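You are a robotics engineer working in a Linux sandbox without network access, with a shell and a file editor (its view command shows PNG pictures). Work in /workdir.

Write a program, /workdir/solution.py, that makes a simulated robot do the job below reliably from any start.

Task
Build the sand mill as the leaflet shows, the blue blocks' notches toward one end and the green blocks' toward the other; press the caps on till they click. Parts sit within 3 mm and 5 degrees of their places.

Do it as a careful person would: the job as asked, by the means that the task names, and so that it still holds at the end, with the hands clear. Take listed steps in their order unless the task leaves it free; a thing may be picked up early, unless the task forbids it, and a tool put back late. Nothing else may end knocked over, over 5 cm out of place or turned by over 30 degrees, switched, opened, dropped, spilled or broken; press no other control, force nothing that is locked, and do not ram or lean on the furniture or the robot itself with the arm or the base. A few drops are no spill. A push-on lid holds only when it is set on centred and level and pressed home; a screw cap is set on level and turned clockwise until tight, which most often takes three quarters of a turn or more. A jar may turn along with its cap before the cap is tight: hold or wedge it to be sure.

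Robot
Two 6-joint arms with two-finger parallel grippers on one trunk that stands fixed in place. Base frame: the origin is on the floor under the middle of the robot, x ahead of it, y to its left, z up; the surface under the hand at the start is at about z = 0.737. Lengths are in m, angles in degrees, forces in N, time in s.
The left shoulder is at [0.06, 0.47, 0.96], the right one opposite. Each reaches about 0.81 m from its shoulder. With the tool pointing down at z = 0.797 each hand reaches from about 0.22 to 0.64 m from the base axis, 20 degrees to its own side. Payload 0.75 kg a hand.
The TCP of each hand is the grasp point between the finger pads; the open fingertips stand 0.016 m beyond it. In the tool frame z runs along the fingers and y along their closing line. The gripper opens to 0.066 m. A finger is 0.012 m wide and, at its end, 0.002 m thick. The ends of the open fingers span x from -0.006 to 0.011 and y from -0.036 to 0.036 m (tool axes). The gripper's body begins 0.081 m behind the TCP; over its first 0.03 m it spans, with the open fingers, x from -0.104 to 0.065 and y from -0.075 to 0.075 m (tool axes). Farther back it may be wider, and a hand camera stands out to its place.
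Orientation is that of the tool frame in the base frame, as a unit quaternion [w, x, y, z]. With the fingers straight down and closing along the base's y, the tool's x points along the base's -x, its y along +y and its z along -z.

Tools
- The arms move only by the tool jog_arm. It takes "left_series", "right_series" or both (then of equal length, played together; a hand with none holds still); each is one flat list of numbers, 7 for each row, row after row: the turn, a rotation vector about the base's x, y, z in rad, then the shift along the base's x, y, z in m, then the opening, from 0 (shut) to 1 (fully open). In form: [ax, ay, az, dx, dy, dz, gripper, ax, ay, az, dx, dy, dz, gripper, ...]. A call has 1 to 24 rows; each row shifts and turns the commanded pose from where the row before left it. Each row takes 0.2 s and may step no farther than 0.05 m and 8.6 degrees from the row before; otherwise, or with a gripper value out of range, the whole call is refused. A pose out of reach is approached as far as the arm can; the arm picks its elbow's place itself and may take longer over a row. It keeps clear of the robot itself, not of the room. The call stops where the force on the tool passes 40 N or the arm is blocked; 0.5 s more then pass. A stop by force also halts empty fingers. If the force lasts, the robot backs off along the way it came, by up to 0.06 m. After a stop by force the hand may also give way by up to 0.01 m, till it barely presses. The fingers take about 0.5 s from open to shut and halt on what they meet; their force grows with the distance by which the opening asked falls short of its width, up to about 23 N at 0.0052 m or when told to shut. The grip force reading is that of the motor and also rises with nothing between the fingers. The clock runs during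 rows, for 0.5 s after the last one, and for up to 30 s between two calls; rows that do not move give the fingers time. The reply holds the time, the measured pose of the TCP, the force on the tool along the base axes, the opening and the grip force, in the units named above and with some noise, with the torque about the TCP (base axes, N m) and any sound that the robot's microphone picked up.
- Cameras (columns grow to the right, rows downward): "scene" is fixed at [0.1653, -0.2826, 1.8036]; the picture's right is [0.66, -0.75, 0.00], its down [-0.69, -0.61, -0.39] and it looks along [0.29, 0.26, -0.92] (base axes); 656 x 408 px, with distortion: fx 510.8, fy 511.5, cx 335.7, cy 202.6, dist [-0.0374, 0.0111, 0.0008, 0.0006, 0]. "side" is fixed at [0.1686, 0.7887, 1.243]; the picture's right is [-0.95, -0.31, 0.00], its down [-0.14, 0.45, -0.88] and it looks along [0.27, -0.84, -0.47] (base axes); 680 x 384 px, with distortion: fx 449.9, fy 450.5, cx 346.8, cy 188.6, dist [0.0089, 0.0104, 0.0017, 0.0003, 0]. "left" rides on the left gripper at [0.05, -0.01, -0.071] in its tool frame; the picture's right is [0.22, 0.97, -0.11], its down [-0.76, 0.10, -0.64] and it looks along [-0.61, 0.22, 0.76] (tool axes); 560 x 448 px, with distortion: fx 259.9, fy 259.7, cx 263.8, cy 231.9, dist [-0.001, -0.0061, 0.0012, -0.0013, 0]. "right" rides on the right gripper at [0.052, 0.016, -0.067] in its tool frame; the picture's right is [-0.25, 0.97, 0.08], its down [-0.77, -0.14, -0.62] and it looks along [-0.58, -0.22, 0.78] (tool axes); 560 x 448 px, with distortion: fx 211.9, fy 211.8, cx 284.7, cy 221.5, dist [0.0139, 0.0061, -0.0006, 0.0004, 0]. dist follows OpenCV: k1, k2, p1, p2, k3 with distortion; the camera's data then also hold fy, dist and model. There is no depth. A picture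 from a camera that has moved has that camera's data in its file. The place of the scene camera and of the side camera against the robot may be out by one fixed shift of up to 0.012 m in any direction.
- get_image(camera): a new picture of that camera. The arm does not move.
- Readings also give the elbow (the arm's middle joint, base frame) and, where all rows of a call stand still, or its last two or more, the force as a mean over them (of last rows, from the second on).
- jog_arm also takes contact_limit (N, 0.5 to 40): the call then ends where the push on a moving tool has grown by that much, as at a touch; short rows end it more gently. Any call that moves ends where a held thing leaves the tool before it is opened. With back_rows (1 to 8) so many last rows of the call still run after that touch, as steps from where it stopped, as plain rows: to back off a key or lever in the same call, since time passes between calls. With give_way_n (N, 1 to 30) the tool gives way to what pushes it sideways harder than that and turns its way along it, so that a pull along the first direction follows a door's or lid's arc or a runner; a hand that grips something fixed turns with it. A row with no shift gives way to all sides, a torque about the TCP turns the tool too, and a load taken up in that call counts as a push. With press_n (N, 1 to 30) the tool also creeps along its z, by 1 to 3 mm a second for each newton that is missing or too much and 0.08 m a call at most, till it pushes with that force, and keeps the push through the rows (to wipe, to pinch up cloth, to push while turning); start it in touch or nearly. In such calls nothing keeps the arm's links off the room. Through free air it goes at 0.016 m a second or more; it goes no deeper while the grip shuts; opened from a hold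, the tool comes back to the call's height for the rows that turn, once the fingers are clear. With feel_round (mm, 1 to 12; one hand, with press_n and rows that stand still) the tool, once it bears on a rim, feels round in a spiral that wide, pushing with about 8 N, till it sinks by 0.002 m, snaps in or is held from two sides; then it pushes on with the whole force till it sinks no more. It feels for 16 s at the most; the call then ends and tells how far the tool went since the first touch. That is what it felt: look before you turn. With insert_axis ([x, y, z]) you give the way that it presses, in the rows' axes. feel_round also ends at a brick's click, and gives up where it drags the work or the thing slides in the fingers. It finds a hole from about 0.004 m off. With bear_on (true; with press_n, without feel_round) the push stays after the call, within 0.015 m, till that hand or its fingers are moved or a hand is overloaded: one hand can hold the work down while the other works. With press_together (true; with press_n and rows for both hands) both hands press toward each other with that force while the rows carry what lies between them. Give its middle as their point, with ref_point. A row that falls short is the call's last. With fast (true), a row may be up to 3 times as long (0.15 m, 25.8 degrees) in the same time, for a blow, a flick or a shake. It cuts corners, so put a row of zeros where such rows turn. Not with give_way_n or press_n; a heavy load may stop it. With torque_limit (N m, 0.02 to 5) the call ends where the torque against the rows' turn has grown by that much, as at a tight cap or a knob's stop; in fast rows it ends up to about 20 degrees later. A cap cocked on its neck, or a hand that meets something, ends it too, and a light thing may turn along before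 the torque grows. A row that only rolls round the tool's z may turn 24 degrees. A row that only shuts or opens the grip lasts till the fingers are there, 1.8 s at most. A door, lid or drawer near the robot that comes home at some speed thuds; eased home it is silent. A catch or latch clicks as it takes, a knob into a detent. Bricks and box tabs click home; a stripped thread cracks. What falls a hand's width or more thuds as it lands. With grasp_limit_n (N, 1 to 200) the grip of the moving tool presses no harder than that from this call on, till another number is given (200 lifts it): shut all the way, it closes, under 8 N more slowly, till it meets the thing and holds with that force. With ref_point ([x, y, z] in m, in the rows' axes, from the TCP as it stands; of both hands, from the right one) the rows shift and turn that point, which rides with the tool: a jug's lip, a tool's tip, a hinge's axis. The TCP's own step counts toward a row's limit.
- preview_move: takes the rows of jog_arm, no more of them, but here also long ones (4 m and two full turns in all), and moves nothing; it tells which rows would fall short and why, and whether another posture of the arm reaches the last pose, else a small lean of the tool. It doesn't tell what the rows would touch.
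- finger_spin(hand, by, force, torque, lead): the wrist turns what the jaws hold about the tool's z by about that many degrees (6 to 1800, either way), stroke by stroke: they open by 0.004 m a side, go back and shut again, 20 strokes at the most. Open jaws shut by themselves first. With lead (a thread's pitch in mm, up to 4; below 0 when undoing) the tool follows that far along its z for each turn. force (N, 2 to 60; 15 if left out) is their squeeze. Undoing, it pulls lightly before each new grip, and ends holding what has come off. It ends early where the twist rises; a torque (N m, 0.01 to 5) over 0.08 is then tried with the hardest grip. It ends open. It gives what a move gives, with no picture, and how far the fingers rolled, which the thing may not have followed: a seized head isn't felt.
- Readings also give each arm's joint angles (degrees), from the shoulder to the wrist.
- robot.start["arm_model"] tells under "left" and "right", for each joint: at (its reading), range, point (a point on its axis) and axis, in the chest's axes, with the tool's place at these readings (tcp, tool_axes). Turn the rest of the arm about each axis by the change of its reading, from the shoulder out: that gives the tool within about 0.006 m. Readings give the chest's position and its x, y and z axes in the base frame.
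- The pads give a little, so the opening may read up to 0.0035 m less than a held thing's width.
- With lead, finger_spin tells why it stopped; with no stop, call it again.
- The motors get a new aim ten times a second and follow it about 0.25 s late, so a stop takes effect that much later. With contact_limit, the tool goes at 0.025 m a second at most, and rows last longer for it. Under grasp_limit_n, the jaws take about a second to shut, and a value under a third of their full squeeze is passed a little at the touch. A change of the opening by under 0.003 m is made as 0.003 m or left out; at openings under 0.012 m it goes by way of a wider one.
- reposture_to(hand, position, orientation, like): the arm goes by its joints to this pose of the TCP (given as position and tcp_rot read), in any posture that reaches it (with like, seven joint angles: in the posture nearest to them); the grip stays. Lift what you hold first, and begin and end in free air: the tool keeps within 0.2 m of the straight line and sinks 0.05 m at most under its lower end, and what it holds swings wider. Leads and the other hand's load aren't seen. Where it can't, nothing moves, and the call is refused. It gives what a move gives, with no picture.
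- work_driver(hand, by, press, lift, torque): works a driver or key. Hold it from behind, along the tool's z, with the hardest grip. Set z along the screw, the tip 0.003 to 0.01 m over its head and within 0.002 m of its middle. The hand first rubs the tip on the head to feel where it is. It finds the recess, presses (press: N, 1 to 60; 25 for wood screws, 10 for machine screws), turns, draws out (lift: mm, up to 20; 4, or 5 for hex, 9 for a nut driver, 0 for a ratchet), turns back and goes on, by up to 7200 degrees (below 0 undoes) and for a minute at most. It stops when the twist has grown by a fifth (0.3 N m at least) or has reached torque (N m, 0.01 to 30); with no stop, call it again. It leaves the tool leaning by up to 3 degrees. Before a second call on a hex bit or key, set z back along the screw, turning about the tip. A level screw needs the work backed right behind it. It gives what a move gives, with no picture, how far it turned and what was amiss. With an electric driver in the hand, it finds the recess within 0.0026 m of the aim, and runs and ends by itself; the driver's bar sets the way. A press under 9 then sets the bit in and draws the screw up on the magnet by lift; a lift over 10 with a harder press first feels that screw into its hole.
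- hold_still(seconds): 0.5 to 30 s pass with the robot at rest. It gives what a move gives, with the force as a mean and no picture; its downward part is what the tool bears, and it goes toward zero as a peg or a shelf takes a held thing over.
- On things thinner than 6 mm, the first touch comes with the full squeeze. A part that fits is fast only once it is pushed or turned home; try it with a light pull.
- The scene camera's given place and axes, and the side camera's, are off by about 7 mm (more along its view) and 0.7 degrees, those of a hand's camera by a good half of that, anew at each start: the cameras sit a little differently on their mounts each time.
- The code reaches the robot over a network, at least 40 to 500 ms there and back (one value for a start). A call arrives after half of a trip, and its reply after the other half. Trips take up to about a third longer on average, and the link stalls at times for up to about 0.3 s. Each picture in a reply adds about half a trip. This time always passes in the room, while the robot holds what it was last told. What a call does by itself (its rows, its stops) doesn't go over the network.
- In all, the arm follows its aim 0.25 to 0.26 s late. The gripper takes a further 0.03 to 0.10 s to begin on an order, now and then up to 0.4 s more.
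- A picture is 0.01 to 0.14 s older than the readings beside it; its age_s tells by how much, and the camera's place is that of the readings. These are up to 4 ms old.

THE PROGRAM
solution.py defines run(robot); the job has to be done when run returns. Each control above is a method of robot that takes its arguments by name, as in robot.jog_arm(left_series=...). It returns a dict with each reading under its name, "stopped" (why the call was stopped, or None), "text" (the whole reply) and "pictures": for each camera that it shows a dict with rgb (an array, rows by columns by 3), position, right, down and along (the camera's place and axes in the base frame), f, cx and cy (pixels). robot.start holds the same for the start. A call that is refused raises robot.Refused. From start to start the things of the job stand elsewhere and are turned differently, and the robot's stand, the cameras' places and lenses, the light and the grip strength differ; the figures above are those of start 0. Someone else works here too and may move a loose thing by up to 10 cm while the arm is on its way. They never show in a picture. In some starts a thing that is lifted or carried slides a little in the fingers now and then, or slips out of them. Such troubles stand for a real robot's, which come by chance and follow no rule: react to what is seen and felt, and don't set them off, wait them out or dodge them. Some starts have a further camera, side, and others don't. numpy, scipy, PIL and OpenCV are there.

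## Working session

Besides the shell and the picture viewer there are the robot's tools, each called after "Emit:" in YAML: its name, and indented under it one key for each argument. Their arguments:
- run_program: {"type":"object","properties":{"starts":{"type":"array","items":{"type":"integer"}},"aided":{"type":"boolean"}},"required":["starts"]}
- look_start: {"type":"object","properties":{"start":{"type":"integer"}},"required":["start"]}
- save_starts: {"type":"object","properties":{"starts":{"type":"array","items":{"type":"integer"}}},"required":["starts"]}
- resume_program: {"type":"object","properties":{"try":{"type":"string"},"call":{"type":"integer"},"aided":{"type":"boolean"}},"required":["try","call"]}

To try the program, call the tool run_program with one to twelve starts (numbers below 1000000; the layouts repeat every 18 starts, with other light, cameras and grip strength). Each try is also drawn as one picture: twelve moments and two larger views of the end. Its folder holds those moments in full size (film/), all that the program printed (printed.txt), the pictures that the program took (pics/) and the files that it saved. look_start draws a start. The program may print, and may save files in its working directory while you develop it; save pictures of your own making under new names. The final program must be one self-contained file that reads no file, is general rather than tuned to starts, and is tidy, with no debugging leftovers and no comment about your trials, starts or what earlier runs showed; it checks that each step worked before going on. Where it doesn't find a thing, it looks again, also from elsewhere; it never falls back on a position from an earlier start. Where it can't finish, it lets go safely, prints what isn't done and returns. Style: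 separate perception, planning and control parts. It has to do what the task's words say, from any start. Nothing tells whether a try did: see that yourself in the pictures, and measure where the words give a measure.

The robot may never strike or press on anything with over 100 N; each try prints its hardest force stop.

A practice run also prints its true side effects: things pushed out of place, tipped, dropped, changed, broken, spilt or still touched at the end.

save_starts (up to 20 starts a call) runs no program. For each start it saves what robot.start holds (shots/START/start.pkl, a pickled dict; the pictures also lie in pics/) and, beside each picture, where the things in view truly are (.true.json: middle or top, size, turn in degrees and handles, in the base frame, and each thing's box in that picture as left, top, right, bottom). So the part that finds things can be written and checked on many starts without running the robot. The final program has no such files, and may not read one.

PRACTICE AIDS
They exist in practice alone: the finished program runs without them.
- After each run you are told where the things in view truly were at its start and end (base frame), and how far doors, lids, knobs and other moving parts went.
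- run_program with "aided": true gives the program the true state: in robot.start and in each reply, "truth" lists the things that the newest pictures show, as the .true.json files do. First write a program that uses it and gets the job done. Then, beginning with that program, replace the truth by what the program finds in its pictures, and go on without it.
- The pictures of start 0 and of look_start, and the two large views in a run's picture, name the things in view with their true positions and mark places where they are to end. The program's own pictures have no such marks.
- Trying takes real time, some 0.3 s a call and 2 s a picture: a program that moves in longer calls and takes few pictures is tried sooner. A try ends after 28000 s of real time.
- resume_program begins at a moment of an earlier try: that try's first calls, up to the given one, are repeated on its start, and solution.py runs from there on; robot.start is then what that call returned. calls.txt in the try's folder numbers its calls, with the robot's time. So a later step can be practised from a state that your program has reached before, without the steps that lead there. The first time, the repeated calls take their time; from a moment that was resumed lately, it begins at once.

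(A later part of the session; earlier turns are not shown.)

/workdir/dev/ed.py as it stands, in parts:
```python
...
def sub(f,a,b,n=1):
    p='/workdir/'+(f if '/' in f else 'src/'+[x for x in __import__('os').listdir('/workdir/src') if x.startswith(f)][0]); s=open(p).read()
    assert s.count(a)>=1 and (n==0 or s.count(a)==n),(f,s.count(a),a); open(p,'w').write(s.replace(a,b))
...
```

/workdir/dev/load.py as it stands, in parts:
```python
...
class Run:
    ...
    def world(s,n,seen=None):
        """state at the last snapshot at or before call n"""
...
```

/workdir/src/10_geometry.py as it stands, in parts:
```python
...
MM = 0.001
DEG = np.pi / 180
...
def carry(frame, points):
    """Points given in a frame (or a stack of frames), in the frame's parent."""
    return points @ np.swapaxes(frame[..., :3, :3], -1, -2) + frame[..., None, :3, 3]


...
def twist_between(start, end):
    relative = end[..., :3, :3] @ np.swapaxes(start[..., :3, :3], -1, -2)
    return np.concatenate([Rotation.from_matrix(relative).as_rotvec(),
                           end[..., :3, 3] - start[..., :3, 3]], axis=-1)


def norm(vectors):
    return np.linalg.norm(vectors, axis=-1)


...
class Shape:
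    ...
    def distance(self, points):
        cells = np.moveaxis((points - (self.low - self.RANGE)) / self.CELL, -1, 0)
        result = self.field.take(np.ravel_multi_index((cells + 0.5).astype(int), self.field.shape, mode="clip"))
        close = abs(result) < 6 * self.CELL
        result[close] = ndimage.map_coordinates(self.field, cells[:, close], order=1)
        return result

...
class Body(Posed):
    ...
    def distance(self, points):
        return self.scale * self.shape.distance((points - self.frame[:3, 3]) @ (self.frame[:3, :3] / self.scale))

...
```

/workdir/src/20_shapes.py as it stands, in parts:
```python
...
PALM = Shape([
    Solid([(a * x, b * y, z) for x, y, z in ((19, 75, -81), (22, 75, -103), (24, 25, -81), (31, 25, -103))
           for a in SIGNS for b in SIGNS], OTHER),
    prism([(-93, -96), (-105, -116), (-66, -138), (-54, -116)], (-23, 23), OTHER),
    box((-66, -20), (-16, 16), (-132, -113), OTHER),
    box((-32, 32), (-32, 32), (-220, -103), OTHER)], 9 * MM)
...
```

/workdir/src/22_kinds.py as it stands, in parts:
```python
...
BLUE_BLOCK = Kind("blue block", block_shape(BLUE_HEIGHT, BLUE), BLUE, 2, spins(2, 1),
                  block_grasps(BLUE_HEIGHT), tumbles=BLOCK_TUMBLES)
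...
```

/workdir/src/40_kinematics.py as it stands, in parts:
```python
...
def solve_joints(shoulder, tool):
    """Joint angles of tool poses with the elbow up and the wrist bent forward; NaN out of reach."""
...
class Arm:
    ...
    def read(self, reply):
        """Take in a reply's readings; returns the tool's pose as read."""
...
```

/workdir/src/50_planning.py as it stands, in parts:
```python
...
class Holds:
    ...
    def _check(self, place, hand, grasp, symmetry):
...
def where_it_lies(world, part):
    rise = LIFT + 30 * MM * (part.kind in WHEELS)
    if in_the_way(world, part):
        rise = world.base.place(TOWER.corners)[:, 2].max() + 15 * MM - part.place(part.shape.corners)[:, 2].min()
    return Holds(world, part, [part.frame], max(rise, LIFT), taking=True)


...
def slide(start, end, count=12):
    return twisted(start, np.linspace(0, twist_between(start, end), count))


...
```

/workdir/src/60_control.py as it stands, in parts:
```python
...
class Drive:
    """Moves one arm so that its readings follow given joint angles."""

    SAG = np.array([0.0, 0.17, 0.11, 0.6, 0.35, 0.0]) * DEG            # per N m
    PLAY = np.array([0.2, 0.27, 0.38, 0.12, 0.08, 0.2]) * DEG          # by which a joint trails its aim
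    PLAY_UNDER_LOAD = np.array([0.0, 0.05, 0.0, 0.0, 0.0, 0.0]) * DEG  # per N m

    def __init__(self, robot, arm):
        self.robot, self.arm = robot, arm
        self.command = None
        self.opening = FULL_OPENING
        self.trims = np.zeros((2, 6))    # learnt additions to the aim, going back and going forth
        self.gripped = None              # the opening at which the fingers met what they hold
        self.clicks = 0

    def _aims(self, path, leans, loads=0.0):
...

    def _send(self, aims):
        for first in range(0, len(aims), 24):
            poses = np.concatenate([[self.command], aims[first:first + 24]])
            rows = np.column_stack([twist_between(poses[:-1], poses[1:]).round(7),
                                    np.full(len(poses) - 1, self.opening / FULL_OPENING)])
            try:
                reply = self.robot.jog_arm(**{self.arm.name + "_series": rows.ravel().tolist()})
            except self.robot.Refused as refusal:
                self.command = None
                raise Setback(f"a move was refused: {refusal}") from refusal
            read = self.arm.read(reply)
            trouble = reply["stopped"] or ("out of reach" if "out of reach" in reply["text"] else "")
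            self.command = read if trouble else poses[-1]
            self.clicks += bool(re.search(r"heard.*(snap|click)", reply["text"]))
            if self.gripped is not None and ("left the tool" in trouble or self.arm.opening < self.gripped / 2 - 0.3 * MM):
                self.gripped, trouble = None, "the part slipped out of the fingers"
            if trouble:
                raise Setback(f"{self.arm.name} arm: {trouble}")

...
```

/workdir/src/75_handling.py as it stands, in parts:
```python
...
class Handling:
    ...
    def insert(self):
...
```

```bash
cd /workdir && cat src/75_handling* src/80_job* dev/hooks.py dev/load.py dev/ed.py dev/sum.py dev/ov.py
```

```text
# =====================================================================================
# Control: handling one part
# =====================================================================================

WIDE = (20, 10, 5, 3, 2)    # reaches for a fit to something that may have shifted


class Handling:
    """Carries out a transfer."""

    def __init__(self, crew, transfer):
        self.crew, self.world, self.transfer = crew, crew.world, transfer
        self.arm, self.part, self.grasp = transfer.arm, transfer.part, transfer.grasp
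        self.drive = crew.drives[self.arm]
        self.cameras = [self.arm.name]

    def run(self):
        try:
            if self.part.kind is BASE:
                self.drag()
            elif self.part.seat:
                self.push_home()
            else:
                self.take()
                self.insert() if self.transfer.seat else self.put_down()
        except Setback:
            self.back_out()
            raise

    def back_out(self):
        """Set down what is still held; else draw the hand clear and have the part looked for."""
        for way_of_letting_go in (self.set_aside, self.lay_down):
            if self.arm.load and self.drive.gripped is not None:
                with contextlib.suppress(Setback):
                    return way_of_letting_go()
        if not self.part.seat:
            self.world.lose(self.part)
        self.release()

    def observe(self, **options):
        return self.crew.observe(self.cameras, [self.part], **options)

    def check_surroundings(self, views):
        self.world.audit(views)
        if self.world.last_seen:
            raise Setback(f"the {next(iter(self.world.last_seen)).name} has been moved")

    def seize(self):
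        """Go to the part, watching it, and shut the fingers on it. Returns its pose in the tool's frame."""
        crew, arm, part, scale = self.crew, self.arm, self.part, self.world.scale
        grip = self.transfer.symmetry @ self.grasp.tool(scale, coming=True)
        planned = part.frame @ grip
        crew.park(self.world.other(arm))
        self.drive.opening = self.grasp.opening(scale)
        crew.go(arm, self.transfer.way_in[0])
        back = arm.tool(self.transfer.way_in[0])[:3, 3] - planned[:3, 3]
        for offset in [40] * int(norm(back) > 70 * MM) + [18] * self.grasp.snug + [0]:
            self.check_surroundings(self.observe(reaches=(12, 6, 3, 2)))
            if norm(twist_between(planned, part.frame @ grip) / spreads(8, 10)) > 1:
                raise Setback(f"the {part.kind.name} has been moved")
            target = shifted(part.frame @ grip, offset * MM * unit(back))
            crew.glide(arm, target)
            if self.grasp.snug:
                self.drive.settle(target, target[:3, 3], spreads(2, 1), tries=5)
        self.observe()
        target = part.frame @ grip
        self.drive.settle(target, target[:3, 3], spreads(2.5, 2), tries=4)
        self.drive.grip(0.0)
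        if not -5 * MM < arm.opening - self.grasp.width * scale < 3 * MM:
            raise Setback(f"the fingers didn't shut on the {part.kind.name}")
        self.drive.gripped = arm.opening
        in_plane = twist_between(pose(), inverse(arm.tool()) @ target) * (0, 1, 0, 1, 0, 1)
        return twisted(pose(), in_plane) @ inverse(self.grasp.tool(scale))

    def take(self):
        self.arm.hold = self.seize()
        self.arm.load = self.part
        self.crew.glide(self.arm, shifted(self.arm.tool(), self.transfer.lift * UP), 12 * MM)

    def check_hold(self):
        """See how the part sits in the fingers. If it has slid, make sure that it can still go to its place."""
        arm, transfer = self.arm, self.transfer
        if not self.world.find_hold(arm, self.crew.look(*self.cameras)):
            raise Setback(f"the {self.part.kind.name} isn't seen in the fingers")
        if norm(twist_between(self.grasp.tool(self.world.scale), inverse(arm.hold)) / spreads(5, 4)) > 1:
            place = self.world.seat_frame(transfer.seat) if transfer.seat else transfer.place
            if not transfer.redirect([place], 0.0, transfer.rise):
                raise Setback(f"the {self.part.kind.name} has slid too far in the fingers")
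            self.grasp = self.grasp.as_held(arm.hold, self.world.scale)

    def release(self):
        """Open the fingers and draw the hand clear."""
        arm, world = self.arm, self.world
        world.carry_loads()
        arm.load = None
        self.drive.grip(self.grasp.opening(world.scale))
        obstacles = surroundings(world, self.grasp.snug and self.part) + world.other(arm).bodies()
        gap = clearances(arm.bodies(arm.angles[None]), obstacles)[0]
        way, _ = way_out(arm, arm.tool(), arm.opening, obstacles, min(gap, TIGHT) - 3 * MM)
        if way is None:
            way = passable(arm, line(arm, arm.tool(), -50 * MM * arm.tool()[:3, 2]))
        if len(way) > 1:
            self.drive.follow(way[1:], 16 * MM)

    def drag(self):
        hold = self.seize()
        path = self.arm.solve(slide(self.part.frame, self.transfer.goal) @ inverse(hold))
        self.drive.follow(passable(self.arm, path), 8 * MM)
        reached = self.arm.tool() @ hold
        self.part.frame = self.world.standing(BASE, 0, heading(reached), reached[:3, 3])
        self.world.track(self.crew.look(self.arm.name, *self.world.fixed_cameras), [self.part], (25, 15, 8, 4, 2), (15, 15))
        self.release()
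        self.observe()

    def goal_at(self, height):
        return shifted(self.transfer.goal, height * UP)

    def tool_at(self, height):
        """The tool's pose that holds the part so far above its goal."""
        return self.goal_at(height) @ inverse(self.arm.hold)

    def height(self):
        """How far above its goal the part is, at the end that has farthest to go."""
        corners = self.part.shape.outline * self.world.scale
        return (carry(self.arm.tool() @ self.arm.hold, corners) - carry(self.transfer.goal, corners))[:, 2].max()

    def carry_over(self):
        posture = self.arm.solve(self.tool_at(self.transfer.rise))
        if not np.isfinite(posture).all():
            raise Setback(f"the place of the {self.part.kind.name} is out of reach")
        self.crew.go(self.arm, posture)

    def put_down(self):
        self.check_hold()
        self.carry_over()
        self.check_hold()
        self.crew.glide(self.arm, self.tool_at(8 * MM), 12 * MM)
        self.crew.glide(self.arm, self.tool_at(-2 * MM), 5 * MM)
        self.release()
        self.part.frame = self.transfer.place
        self.part.stance = self.world.stance_of(self.part)
        self.observe(reaches=WIDE)

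    def set_aside(self):
        """Lift the part clear of the mill, and put it on the table instead."""
        arm, transfer = self.arm, self.transfer
        if transfer.seat and in_the_way(self.world, self.part):
            self.crew.glide(arm, shifted(arm.tool(), (transfer.rise - self.height()) * UP), 10 * MM)
        transfer.seat, self.cameras = None, [arm.name]
        self.crew.park(self.world.other(arm))
        for stance in table_stances(self.part.kind):
            if transfer.redirect(*clearings(self.world, self.part, stance), LIFT):
                return self.put_down()
        raise Setback(f"no place for the {self.part.kind.name}")

    def lay_down(self):
        """Lower the part as it hangs till it rests on something, and let go."""
        arm = self.arm
        while self.part.at(arm.tool() @ arm.hold).place(self.part.shape.corners)[:, 2].min() > self.world.table.level:
            target = shifted(arm.tool(), -8 * MM * UP)
            self.crew.glide(arm, target, 5 * MM)
            if arm.tool()[2, 3] - target[2, 3] > 5 * MM:
                break
        self.release()
        self.world.lose(self.part)

    def post_observer(self):
        """Bring the other hand's camera to where it sees the part meet the mill."""
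        world, arm, seat = self.world, self.arm, self.transfer.seat
        entry = self.goal_at(seat.travel * world.scale)
        hover = arm.solve(self.tool_at(seat.travel * world.scale + 5 * MM))
        column = line(arm, self.tool_at(0.0), self.transfer.rise * UP, 50 * MM)
        retreat = line(arm, self.tool_at(0.0), -0.1 * self.tool_at(0.0)[:3, 2], 50 * MM)
        swept = [body for angles in np.vstack([column, retreat]) if np.isfinite(angles).all() for body in arm.bodies(angles)]
        points = self.part.at(entry).place(self.part.kind.coat[:40])
        observer = world.other(arm)
        posture = plan_viewpoint(world, observer, entry[:3, 3], points, arm.bodies(hover), 20,
                                 other_eyes=[(arm.tool(hover) @ arm.mount)[:3, 3]], keep_clear=swept)
        if posture is None or plan_path(world, observer, posture) is None:
            self.cameras += list(world.fixed_cameras)
        else:
            self.crew.drives[observer].opening = FULL_OPENING
            self.crew.go(observer, posture)
            self.cameras.append(observer.name)

    def observe_at_mill(self, **options):
        """Measure the part against the mill; for a cap, against its post's tip above all."""
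        world, seat = self.world, self.transfer.seat
        landmarks = [world.base] + [part for part in world.of_kind(BRIDGE) if part.seat]
        focus = self.goal_at(seat.travel * world.scale)[:3, 3] if seat.kind is CAP else None
        return self.observe(landmarks=landmarks, focus=focus, **options)

    def align(self, height, aside):
        """Hold the part square over its seat."""
        half_span = norm(self.part.shape.high - self.part.shape.low) / 2
        across = 0.6 if self.part.kind is CAP else 1.0
        tolerances = spreads(min(1.25 * MM / half_span / DEG, 3.0), np.array([across, across, 2.5]))
        for _ in range(4):
            self.drive.settle(shifted(self.tool_at(height), aside), self.goal_at(height)[:3, 3], tolerances, tries=6)
            self.observe_at_mill()
            goal = shifted(self.goal_at(height), aside)
            if norm(twist_between(self.arm.tool() @ self.arm.hold, goal) / tolerances) < 1.3:
                return

    def lower(self, aside):
        """Go down till the part is at its seat (True) or something holds it up."""
        aim = max(self.height() - 12 * MM, 0.0)
        self.crew.glide(self.arm, shifted(self.tool_at(aim), aside), 4 * MM)
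        self.observe_at_mill()
        while self.height() < aim + (4.5 if aim else 3.5) * MM:
            if not aim:
                return True
            aim = max(aim - 20 * MM, 0.0)
            self.crew.glide(self.arm, self.tool_at(aim), 9 * MM)
        self.observe_at_mill()
        return self.height() < 3.5 * MM

    def press(self, clicks):
        """Bear down harder and harder till the cap has clicked, and ease off."""
        angles, point, force = self.arm.angles, self.part.middle, 0
        while self.drive.clicks == clicks and force < 36:
            force += 6
            self.drive.bear_down(angles, point, force - np.array([4, 2, 0, 0]))
        if self.drive.clicks > clicks:
            self.arm.load, self.part.seat, self.part.fast = None, self.transfer.seat, True
        self.drive.bear_down(self.arm.angles, point, np.linspace(force, 0, 4))

    def insert(self):
        world, part, clicks = self.world, self.part, self.drive.clicks
        self.check_hold()
        self.carry_over()
        self.post_observer()
        self.check_hold()
        world.audit(self.observe_at_mill(reaches=WIDE))
        if BASE in world.last_seen:
            raise Setback("the mill has been moved")
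        hover = self.transfer.seat.travel * world.scale + 4 * MM
        for attempt in range(10):
            aside = turn(2, 137.5 * DEG * attempt)[:, 0] * 0.6 * MM * np.sqrt(max(attempt - 1, 0))
            self.crew.glide(self.arm, shifted(self.tool_at(hover), aside), 10 * MM)
            self.align(hover, aside)
            if self.lower(aside):
                break
            hover = min(self.height(), self.transfer.seat.travel * world.scale) + 4 * MM
        else:
            raise Setback(f"the {part.kind.name} doesn't go on")
        if not part.fast:
            self.press(clicks)
        self.release()
        if not part.seat:
            part.stance = None
            self.observe_at_mill()
            world.note_if_seated(part)
        if not part.seat:
            raise Setback(f"the {part.kind.name} doesn't sit right")

    def push_home(self):
        """Press a cap that is already on its post with the shut fingertips."""
        tool = self.grasp.tool(self.world.scale)
        tips = carry(tool, FINGERTIP)
        tip = tips[tips[:, 2] < tips[:, 2].min() + MM].mean(0)
        self.arm.hold = inverse(shifted(tool, self.part.shape.high * self.world.scale * UP - tip))
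        self.crew.park(self.world.other(self.arm))
        self.drive.opening = 0.0
        self.carry_over()
        self.post_observer()
        self.observe_at_mill(reaches=WIDE)
        self.crew.glide(self.arm, self.tool_at(6 * MM), 10 * MM)
        self.align(6 * MM, np.zeros(3))
        clicks = self.drive.clicks
        self.crew.glide(self.arm, self.tool_at(0.0), 4 * MM)
        self.press(clicks)
        self.crew.glide(self.arm, self.tool_at(self.transfer.rise))
        if not self.part.fast:
            raise Setback("the cap doesn't click")


# =====================================================================================
# The job
# =====================================================================================

MOST_TRANSFERS, MOST_SETBACKS_IN_A_ROW = 70, 10


def build(crew):
    """Fill the seats in the leaflet's order."""
    world, planner, setbacks = crew.world, Planner(crew.world), 0
    for _ in range(MOST_TRANSFERS):
        transfer = None
        try:
            crew.refresh()
            if seat := world.next_seat():
                transfer = planner.next_transfer(seat)
                if transfer is None:
                    raise Setback(f"no way to fit the {seat.kind.name}")
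                Handling(crew, transfer).run()
                setbacks = 0 if transfer.seat else setbacks
        except Setback as setback:
            print("Setback:", setback)
            setbacks += 1
            if transfer:
                planner.note_failure(transfer)
        if world.next_seat() is None or setbacks == MOST_SETBACKS_IN_A_ROW:
            return


def run(robot):
    crew = Crew(robot)
    try:
        crew.survey()
        build(crew)
        crew.park(*crew.world.arms)
    except Setback as setback:
        print("Stopped:", setback)
    undone = [seat.kind.name for seat in crew.world.open_seats()]
    print("Not fitted: " + ", ".join(undone) if undone else "The sand mill is built.")


# ---- development recorder ----
import pickle as _pk, time as _time, traceback as _tb, os as _os
np.set_printoptions(precision=1,suppress=True,linewidth=200); _U=np.r_[[1/DEG]*3,[1000]*3]
ALLTRUTH={}; _LOG=[]; _SNAPS=[]
def log(*a): _LOG.append('%4d %5.0f '%(REC.n,REC.clock)+' '.join(str(x) for x in a))
def _snap(W):
    P=W.parts
    return dict(n=REC.n,size=W.size.values,level=W.level.values,fixed=dict(W.fixed_cameras),
        parts=[(KINDS.index(p.kind),p.frame,p.stance,LEAFLET.index(p.seat) if p.seat else None) for p in P],
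        arms=[dict(errors=a.errors.values,slack=a.slack,mount=a.mount,angles=a.angles,opening=a.opening,hold=a.hold,load=P.index(a.load) if a.load in P else None) for a in W.arms])
class _Rec:
    def __init__(s, robot):
        s.r=robot; s.start=robot.start; s.Refused=robot.Refused; s.log=[]; s.n=0; s.clock=0; s.truth={}; s.last=robot.start
    def __getattr__(s, name):
        def call(**kw):
            try: o=getattr(s.r,name)(**kw)
            except s.Refused as e:
                s.log.append((name,kw,str(e))); print('REFUSED',name,e); raise
            s.n+=1; s.clock=o.get('clock',s.clock)
            k=dict(o)
            if 'pictures' in o: k['pictures']={c:{**p,'rgb':None} for c,p in o['pictures'].items()}
            s.log.append((name,kw,k))
            if name!='get_image':
                s.last=o; s.truth={}
                odd=[l for l in o['text'].split('\n') if l and not l.startswith(('clock','left_','right_','chest','left joints','right joints','hardest','stops so far'))]
                if odd: log('   ##',odd)
            else:
                o['pictures'][kw['camera']]['n']=s.n
                for t in o.get('truth') or []: s.truth[(t['name'],tuple(t['centre']))]=t
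                for n in {t['name'] for t in s.truth.values()}: ALLTRUTH[n]=[t for t in s.truth.values() if t['name']==n]
            return o
        return call
_TN={'base':'mill base','blue block':'blue side block','green block':'green side block','cap':'post cap','bridge':'mill bridge','hopper':'sand hopper','red wheel':'red paddle wheel','yellow wheel':'yellow paddle wheel','wheel rest':'wheel rest'}
def _err(p):
    T=ALLTRUTH.get(_TN[p.kind.name])
    if not T: return ''
    t=min(T,key=lambda t:norm(p.middle-t['centre'])); y=wrap(heading(p.frame)/DEG-t['yaw']-180*(p.kind is GREEN_BLOCK),360 if p.kind in BLOCKS else 180)
    return 'e%s'%((p.middle-t['centre'])*1000)+('' if p.kind in (CAP,)+WHEELS else '%.1f'%y)
def _wrap(cls,name,before=None,after=None):
    f=getattr(cls,name) if cls else globals()[name]
    def g(*a,**k):
        c=before(*a,**k) if before else None
        r=f(*a,**k)
        if after: after(c,r,*a,**k)
        return r
    if cls: setattr(cls,name,g)
    else: globals()[name]=g
def _view_after(c,v,W,camera,picture): v.n=picture.get('n'); v.name=camera
_wrap(World,'view',None,_view_after)
def _track_before(W,views,parts,*a,**k):
    s=_snap(W); _SNAPS.append(dict(s,views=[(v.name,v.n) for v in views],which=[W.parts.index(p) for p in parts],a=a,k=k)); return s
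def _track_after(s,r,W,views,parts,*a,**k):
    t=[]
    for p in parts:
        H=[i for i,x in enumerate(W.arms) if x.load is p]
        d=twist_between(s['arms'][H[0]]['hold'],W.arms[H[0]].hold)*_U if H else twist_between(s['parts'][W.parts.index(p)][1],p.frame)*_U
        t.append('%s %.2f d%s %s'%(p.kind.name[:3],r[p],d if H or p.seat else d[2:5],_err(p)))
    log('  see',''.join(v.name[0] for v in views),*t,*['slack%s'%(x.slack*_U)[3:] for x in W.arms if x is views[0].arm])
_wrap(World,'track',_track_before,_track_after)
def _h(h,*a,**k):
    t=h.transfer; log('TRANSFER',t.part.kind.name,t.arm.name,'seat' if t.seat else 'table','cost %.1f'%t.cost,'from',t.part.frame[:2,3]*1000,'to',t.goal[:2,3]*1000,'spot',t.grasp.spot*1000,'tilt %d'%(np.arccos(-(t.goal@t.grasp.tool(1))[2,2])/DEG),'lean %d'%(t.grasp.lean/DEG))
_wrap(Handling,'__init__',None,lambda c,r,h,*a,**k:_h(h))
for _n in ('seize','release','carry_over','align','press','put_down','insert','back_out','set_aside','lay_down','push_home'):
    if hasattr(Handling,_n): _wrap(Handling,_n,lambda h,*a,_n=_n,**k:(log(' '+_n),_SNAPS.append(dict(_snap(h.world),step=_n))))
def _glide_after(c,r,crew,arm,tool,*a,**k): log('  glide z%.0f miss'%(tool[2,3]*1000),twist_between(arm.tool(),tool)*_U,'F',np.array(REC.last[arm.name+'_force']))
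_wrap(Crew,'glide',None,_glide_after)
_wrap(Drive,'settle',lambda *a,**k:REC.n,lambda c,r,d,target,point,*a,**k:log('  settle',REC.n-c,miss_at(d.arm.tool(),target,point)*_U))
_wrap(Drive,'bear_down',None,lambda c,r,d,an,pt,f:log('  bear %.0f moved'%f[-1],twist_between(d.arm.tool(an),d.arm.tool())*_U,'F',np.array(REC.last[d.arm.name+'_force'])))
_wrap(Drive,'grip',None,lambda c,r,d,o,**k:log('  grip %.1f -> %.1f'%(o*1000,d.arm.opening*1000)))
_wrap(Crew,'__init__',None,lambda c,r,crew,*a:globals().update(CREW=crew))
def _find_before(crew,kind): log('FIND',kind.name); _SNAPS.append(dict(_snap(crew.world),step='find'))
_wrap(Crew,'find',_find_before,lambda c,r,crew,kind:log(' found',r,*([crew.world.parts[-1].stance,'seated' if crew.world.parts[-1].seat else '',crew.world.parts[-1].middle*1000,_err(crew.world.parts[-1])] if r else []),'TRUE',[(t['centre'],t['yaw'],t['tilt']) for t in ALLTRUTH.get(_TN[kind.name],[])]))
_wrap(World,'rediscover',lambda W,kind,views,hints:_SNAPS.append(dict(_snap(W),step='rediscover',kind=KINDS.index(kind),hints=list(hints),old=[(v.name,v.n,v.frame,[b.frame for b in v.robot]) for v in views])))
_wrap(Crew,'survey',None,lambda c,r,crew:log('survey',len(crew.world.parts),'scale %.3f'%crew.world.scale,list(crew.world.fixed_cameras)))
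def _setback(s,*a): Exception.__init__(s,*a); log('!!SETBACK',*a)
Setback.__init__=_setback
_run=run
def run(robot):
    global REC
    REC=_Rec(robot)
    try: _run(REC)
    except Exception: print(_tb.format_exc()[-200:]); log(_tb.format_exc())
    finally:
        T=CREW.world.table
        with open('rec.pkl','wb') as f: _pk.dump((dict(robot.start),REC.log,BUILD),f)
        with open('snaps.pkl','wb') as f: _pk.dump((_SNAPS+[dict(_snap(CREW.world),step='end')],T and T.__dict__),f)
        with open('log.txt','w') as f: f.write(__import__('re').sub(r'\[ +','[',__import__('re').sub(r'(?<=[\d.])  +',' ','\n'.join(_LOG)))+'\n')
        print('cpu',round(_time.process_time()),'pics',sum(l[0]=='get_image' for l in REC.log),'calls',REC.n,'setbacks',sum('!!SET' in l for l in _LOG))
import sys,os,json,pickle,glob,time
for f in sorted(glob.glob('/workdir/src/*.py'))+['/workdir/dev/common.py']: exec(compile(open(f).read(),f,'exec'))
np.set_printoptions(precision=2,suppress=True,linewidth=170); U=np.r_[[1/DEG]*3,[1000]*3]
KN={'mill base':BASE,'blue side block':BLUE_BLOCK,'green side block':GREEN_BLOCK,'post cap':CAP,'mill bridge':BRIDGE,'sand hopper':HOPPER,'red paddle wheel':RED_WHEEL,'yellow paddle wheel':YELLOW_WHEEL,'wheel rest':WHEEL_REST}
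def record(d):
    start,log,build=pickle.load(open(d+'/rec.pkl','rb'))
    F=sorted((f for f in glob.glob(d+'/pics/*.png') if '/000_' not in f),key=lambda f:int(os.path.basename(f).split('_')[0])); k=0
    for name,kw,o in log:
        if name=='get_image': o['pictures'][kw['camera']]['file']=F[k]; k+=1
    return start,log,build
def pic(p): return {**p,'rgb':cv2.imread(p['file'])[:,:,::-1]}
def rundir(s):
    if '/' in str(s): return s
    if '_' in str(s): a,b=s.split('_'); return '/workdir/runs/%03d_start%s'%(int(a),b)
    return sorted(glob.glob(f'/workdir/runs/*_start{s}'))[-1]
class Replay:
    Refused=ValueError
    def __init__(s,d): s.start,s.log,_=record(d); s.n=0
    def __getattr__(s,name):
        def call(**kw):
            n,k,o=s.log[s.n]; s.n+=1; assert n==name and k.get('camera')==kw.get('camera'),(s.n,n,name)
            return {'pictures':{c:pic(p) for c,p in o['pictures'].items()}} if name=='get_image' else o
        return call
class Run:
    def __init__(s,d):
        s.d=rundir(d); s.start,s.log,_=record(s.d); s.snaps,s.table=pickle.load(open(s.d+'/snaps.pkl','rb'))
    def world(s,n,seen=None):
        """state at the last snapshot at or before call n"""
        q=[q for q in s.snaps if q['n']<=n and (seen is None or ('views' in q)==seen)]; q=[x for x in q if x['n']==q[-1]['n']][0 if seen else -1]
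        W=World(s.start); W.size.values=q['size']; W.level.values=q['level']; W.fixed_cameras=q['fixed']; W.table=TableMap.__new__(TableMap); W.table.__dict__=s.table
        for k,f,st,se in q['parts']:
            p=Part(KINDS[k],f,W.size,st); p.seat=None if se is None else LEAFLET[se]; W.parts.append(p)
        for a,x in zip(W.arms,q['arms']):
            a.errors.values=x['errors']; a.slack,a.mount,a.angles,a.opening,a.hold=[x[k] for k in('slack','mount','angles','opening','hold')]; a.load=None if x['load'] is None else W.parts[x['load']]
            a.lens.frame=a.mount; a.lens.clear=1-a.lens.covered(a.hand(pose(),FULL_OPENING)[:2],5)
        V=[W.view(c,pic(s.log[m-1][2]['pictures'][c])) for c,m in q.get('views',[])]
        return W,V,q
    def img(s,n):
        o=s.log[n-1]; return cv2.imread(o[2]['pictures'][o[1]['camera']]['file'])
import re
def sub(f,a,b,n=1):
    p='/workdir/'+(f if '/' in f else 'src/'+[x for x in __import__('os').listdir('/workdir/src') if x.startswith(f)][0]); s=open(p).read()
    assert s.count(a)>=1 and (n==0 or s.count(a)==n),(f,s.count(a),a); open(p,'w').write(s.replace(a,b))
def redef(f,name,new,cls=None):
    """replace a def/class (by name; optional class) with new text"""
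    p='/workdir/src/'+[x for x in __import__('os').listdir('/workdir/src') if x.startswith(f)][0]; s=open(p).read()
    import ast; t=ast.parse(s); pool=t.body if cls is None else [c for c in t.body if getattr(c,'name','')==cls][0].body
    N=[n for n in pool if getattr(n,'name','')==name] or [n for c in t.body if isinstance(c,ast.ClassDef) for n in c.body if getattr(n,'name','')==name]
    assert len(N)==1,(name,len(N)); n=N[0]; L=s.split('\n'); a=min([n.lineno]+[d.lineno for d in n.decorator_list])-1
    if new.strip(): L[a:n.end_lineno]=new.strip('\n').split('\n')
    else:
        while a and not L[a-1].strip(): a-=1
        del L[a:n.end_lineno]
    open(p,'w').write('\n'.join(L))
import sys,re,glob
for r in sys.argv[1:]:
  for d in sorted(glob.glob('/workdir/runs/%03d_start%s'%(int(r.split('_')[0]),r.split('_')[1] if '_' in r else '*'))):
    out=[]
    for l in open(d+'/log.txt'):
        w=l.split()
        if 'TRANSFER' in l:
            m=re.search(r'TRANSFER (.*) (left|right) (seat|table).*tilt (\d+)',l); out.append(' %s:%s%s%s%s'%(w[0],'*'*(m[3]=='table'),m[1][:3],m[2][0].upper(),m[4]))
        elif w[2:3]==['align']: out.append("'")
        elif 'snap' in l: snap=1; out.append('+')
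        elif w[2:3]==['bear'] and out[-1]=='+': out.append(w[3])
        elif 'SETBACK' in l:
            t=' !%s'%' '.join(w[3:])[:50]
            if t!=out[-1]: out+=[' @'+w[0],t]
        elif 'heard' in l: out.append(' <%s>'%re.search(r"heard: ([^']*)",l)[1])
        elif w[2:3]==['found']: out.append(' {'+' '.join(w[3:5])+'}')
        elif w[2:3] in(['push_home'],['set_aside'],['lay_down'],['Traceback']): out.append(' '+w[2].upper())
    print(d.split('/')[-1],''.join(out))
exec(open('/workdir/dev/load.py').read())
# ov.py run zoom crop n...
R=Run(sys.argv[1]); k=int(sys.argv[2]); c=int(sys.argv[3]); ims=[]
for n in map(int,sys.argv[4:]):
    W,V,q=R.world(n,True); P=[W.parts[i] for i in q['which']]; r=W.track(V,P,*q['a'],**q['k']); print(q['n'],{p.kind.name:round(float(m),2) for p,m in r.items()})
    for v in V:
        O=[Outline(v,p,W.parts,4) for p in P]; [o.search(2) for o in O]
        if c:
            ctr=v.project(P[0].middle[None])[0]; x,y=np.clip(ctr-c/2,0,v.size-c).astype(int); ims.append(draw(v,O,k)[y*k:(y+c)*k,x*k:(x+c)*k])
        else: ims.append(draw(v,O,k))
mont(ims,min(len(ims),max(1,1400//ims[0].shape[1])),'/workdir/out/a.png')
```

```bash
cd /workdir && export OMP_NUM_THREADS=1 OPENBLAS_NUM_THREADS=1 && cp -r src old/src_ctx6a && cat > /tmp/e.py <<'EOF'
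import sys; sys.path.insert(0,'dev')
from ed import *
sub('60','''    def _send(self, aims):
        for first in range(0, len(aims), 24):
''','''    def _send(self, aims):
        aims = np.concatenate([slide(start, end, int(norm(twist_between(start, end).reshape(2, 3) / self.LONGEST_ROW).max()) + 2)[1:]
                               for start, end in zip([self.command, *aims], aims)])
        for first in range(0, len(aims), 24):
''')
sub('60','''                self.command = None
                raise Setback''','''                raise Setback''')
sub('60','''0.0, 0.0, 0.0, 0.0]) * DEG  # per N m
''','''0.0, 0.0, 0.0, 0.0]) * DEG  # per N m
    LONGEST_ROW = np.array([[8.4 * DEG], [49 * MM]])
''')
EOF
python3 /tmp/e.py; cat > /tmp/t1.py <<'EOF'
exec(open('/workdir/dev/load.py').read())
R=Run('17_4'); W,V,q=R.world(9999)
for p in W.parts: print(p.kind.name,p.stance,p.middle*1000,p.seat is not None)
part=[p for p in W.parts if p.stance and p.kind is BLUE_BLOCK][0]
print(part.frame, W.scale)
t=time.time(); st=where_it_lies(W,part)
G=part.kind.grasps
for h in (0,1):
  for g,gr in enumerate(G):
    if np.isfinite(st.reach[0,h,g,0]): print(h,g,gr.spot*1000,gr.snug,'reach',st.reach[0,h,g,0],'cost',st.costs[0,h,g,0],st._check(0,h,g,0)[1],'tilt',np.degrees(np.arccos(-st.tools[0,g,0,2,2])))
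for g,gr in enumerate(G):
    if gr.snug and st.tools[0,g,0,2,2]<0: print(g,np.degrees(np.arccos(-st.tools[0,g,0,2,2])).round(),[solve_joints(a.shoulder,st.tools[0,g,0])/DEG for a in W.arms],W.table.distance(carry(st.tools[0,g,0],PALM.corners)).min())
EOF
python3 /tmp/t1.py
```

```text
base 0 [394.35 -50.94 832.63] False
blue block None [427.19 -45.73 782.94] True
green block 0 [370.91 339.55 780.19] False
green block 0 [616.58 183.05 780.31] False
bridge 0 [ 631.53 -297.97  760.85] False
hopper 0 [ 570.93 -472.19  770.01] False
wheel rest 0 [ 453.7  -279.07  771.06] False
red wheel 0 [ 454.33 -237.49  792.35] False
yellow wheel 0 [ 453.17 -326.75  792.36] False
cap 0 [351.09 420.46 752.65] False
cap 0 [556.05 350.98 752.54] False
cap 0 [477.4  328.48 752.61] False
cap 0 [760.4  313.25 752.56] False
blue block 2 [399.69 111.72 753.37] False
[[-0.2  -0.    0.98  0.38]
 [-0.98 -0.   -0.2   0.12]
 [ 0.   -1.   -0.    0.75]
 [ 0.    0.    0.    1.  ]] 0.9242334030710382
0 222 [41.55 -4.   48.5 ] True reach 14.9967080141149 cost inf inf tilt 20.006593359066276
0 223 [41.55 -4.   48.5 ] True reach 12.634746425237141 cost inf inf tilt 20.006593359066276
216 58.0 [array([-39.56,    nan,    nan,    nan,    nan,    nan]), array([43.58,   nan,   nan,   nan,   nan,   nan])] -0.014177719329624194
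217 58.0 [array([-39.68,    nan,    nan,    nan,    nan,    nan]), array([43.78,   nan,   nan,   nan,   nan,   nan])] 0.04148276820444241
218 45.0 [array([-40.73,    nan,    nan,    nan,    nan,    nan]), array([45.49,   nan,   nan,   nan,   nan,   nan])] 0.01813428481617141
219 45.0 [array([-40.91,    nan,    nan,    nan,    nan,    nan]), array([45.78,   nan,   nan,   nan,   nan,   nan])] 0.06056764673665416
220 32.0 [array([-42.37,    nan,    nan,    nan,    nan,    nan]), array([48.07,   nan,   nan,   nan,   nan,   nan])] 0.05100895571010988
221 32.0 [array([-42.61,    nan,    nan,    nan,    nan,    nan]), array([48.44,   nan,   nan,   nan,   nan,   nan])] 0.07804004470171066
222 20.0 [array([-44.32,  68.39,  33.54, -10.66,  95.03, -31.92]), array([50.98,   nan,   nan,   nan,   nan,   nan])] 0.07968715589338826
223 20.0 [array([-44.61,  66.09,  37.8 , -10.72,  93.06, 148.16]), array([51.41,   nan,   nan,   nan,   nan,   nan])] 0.09125160973719781
```

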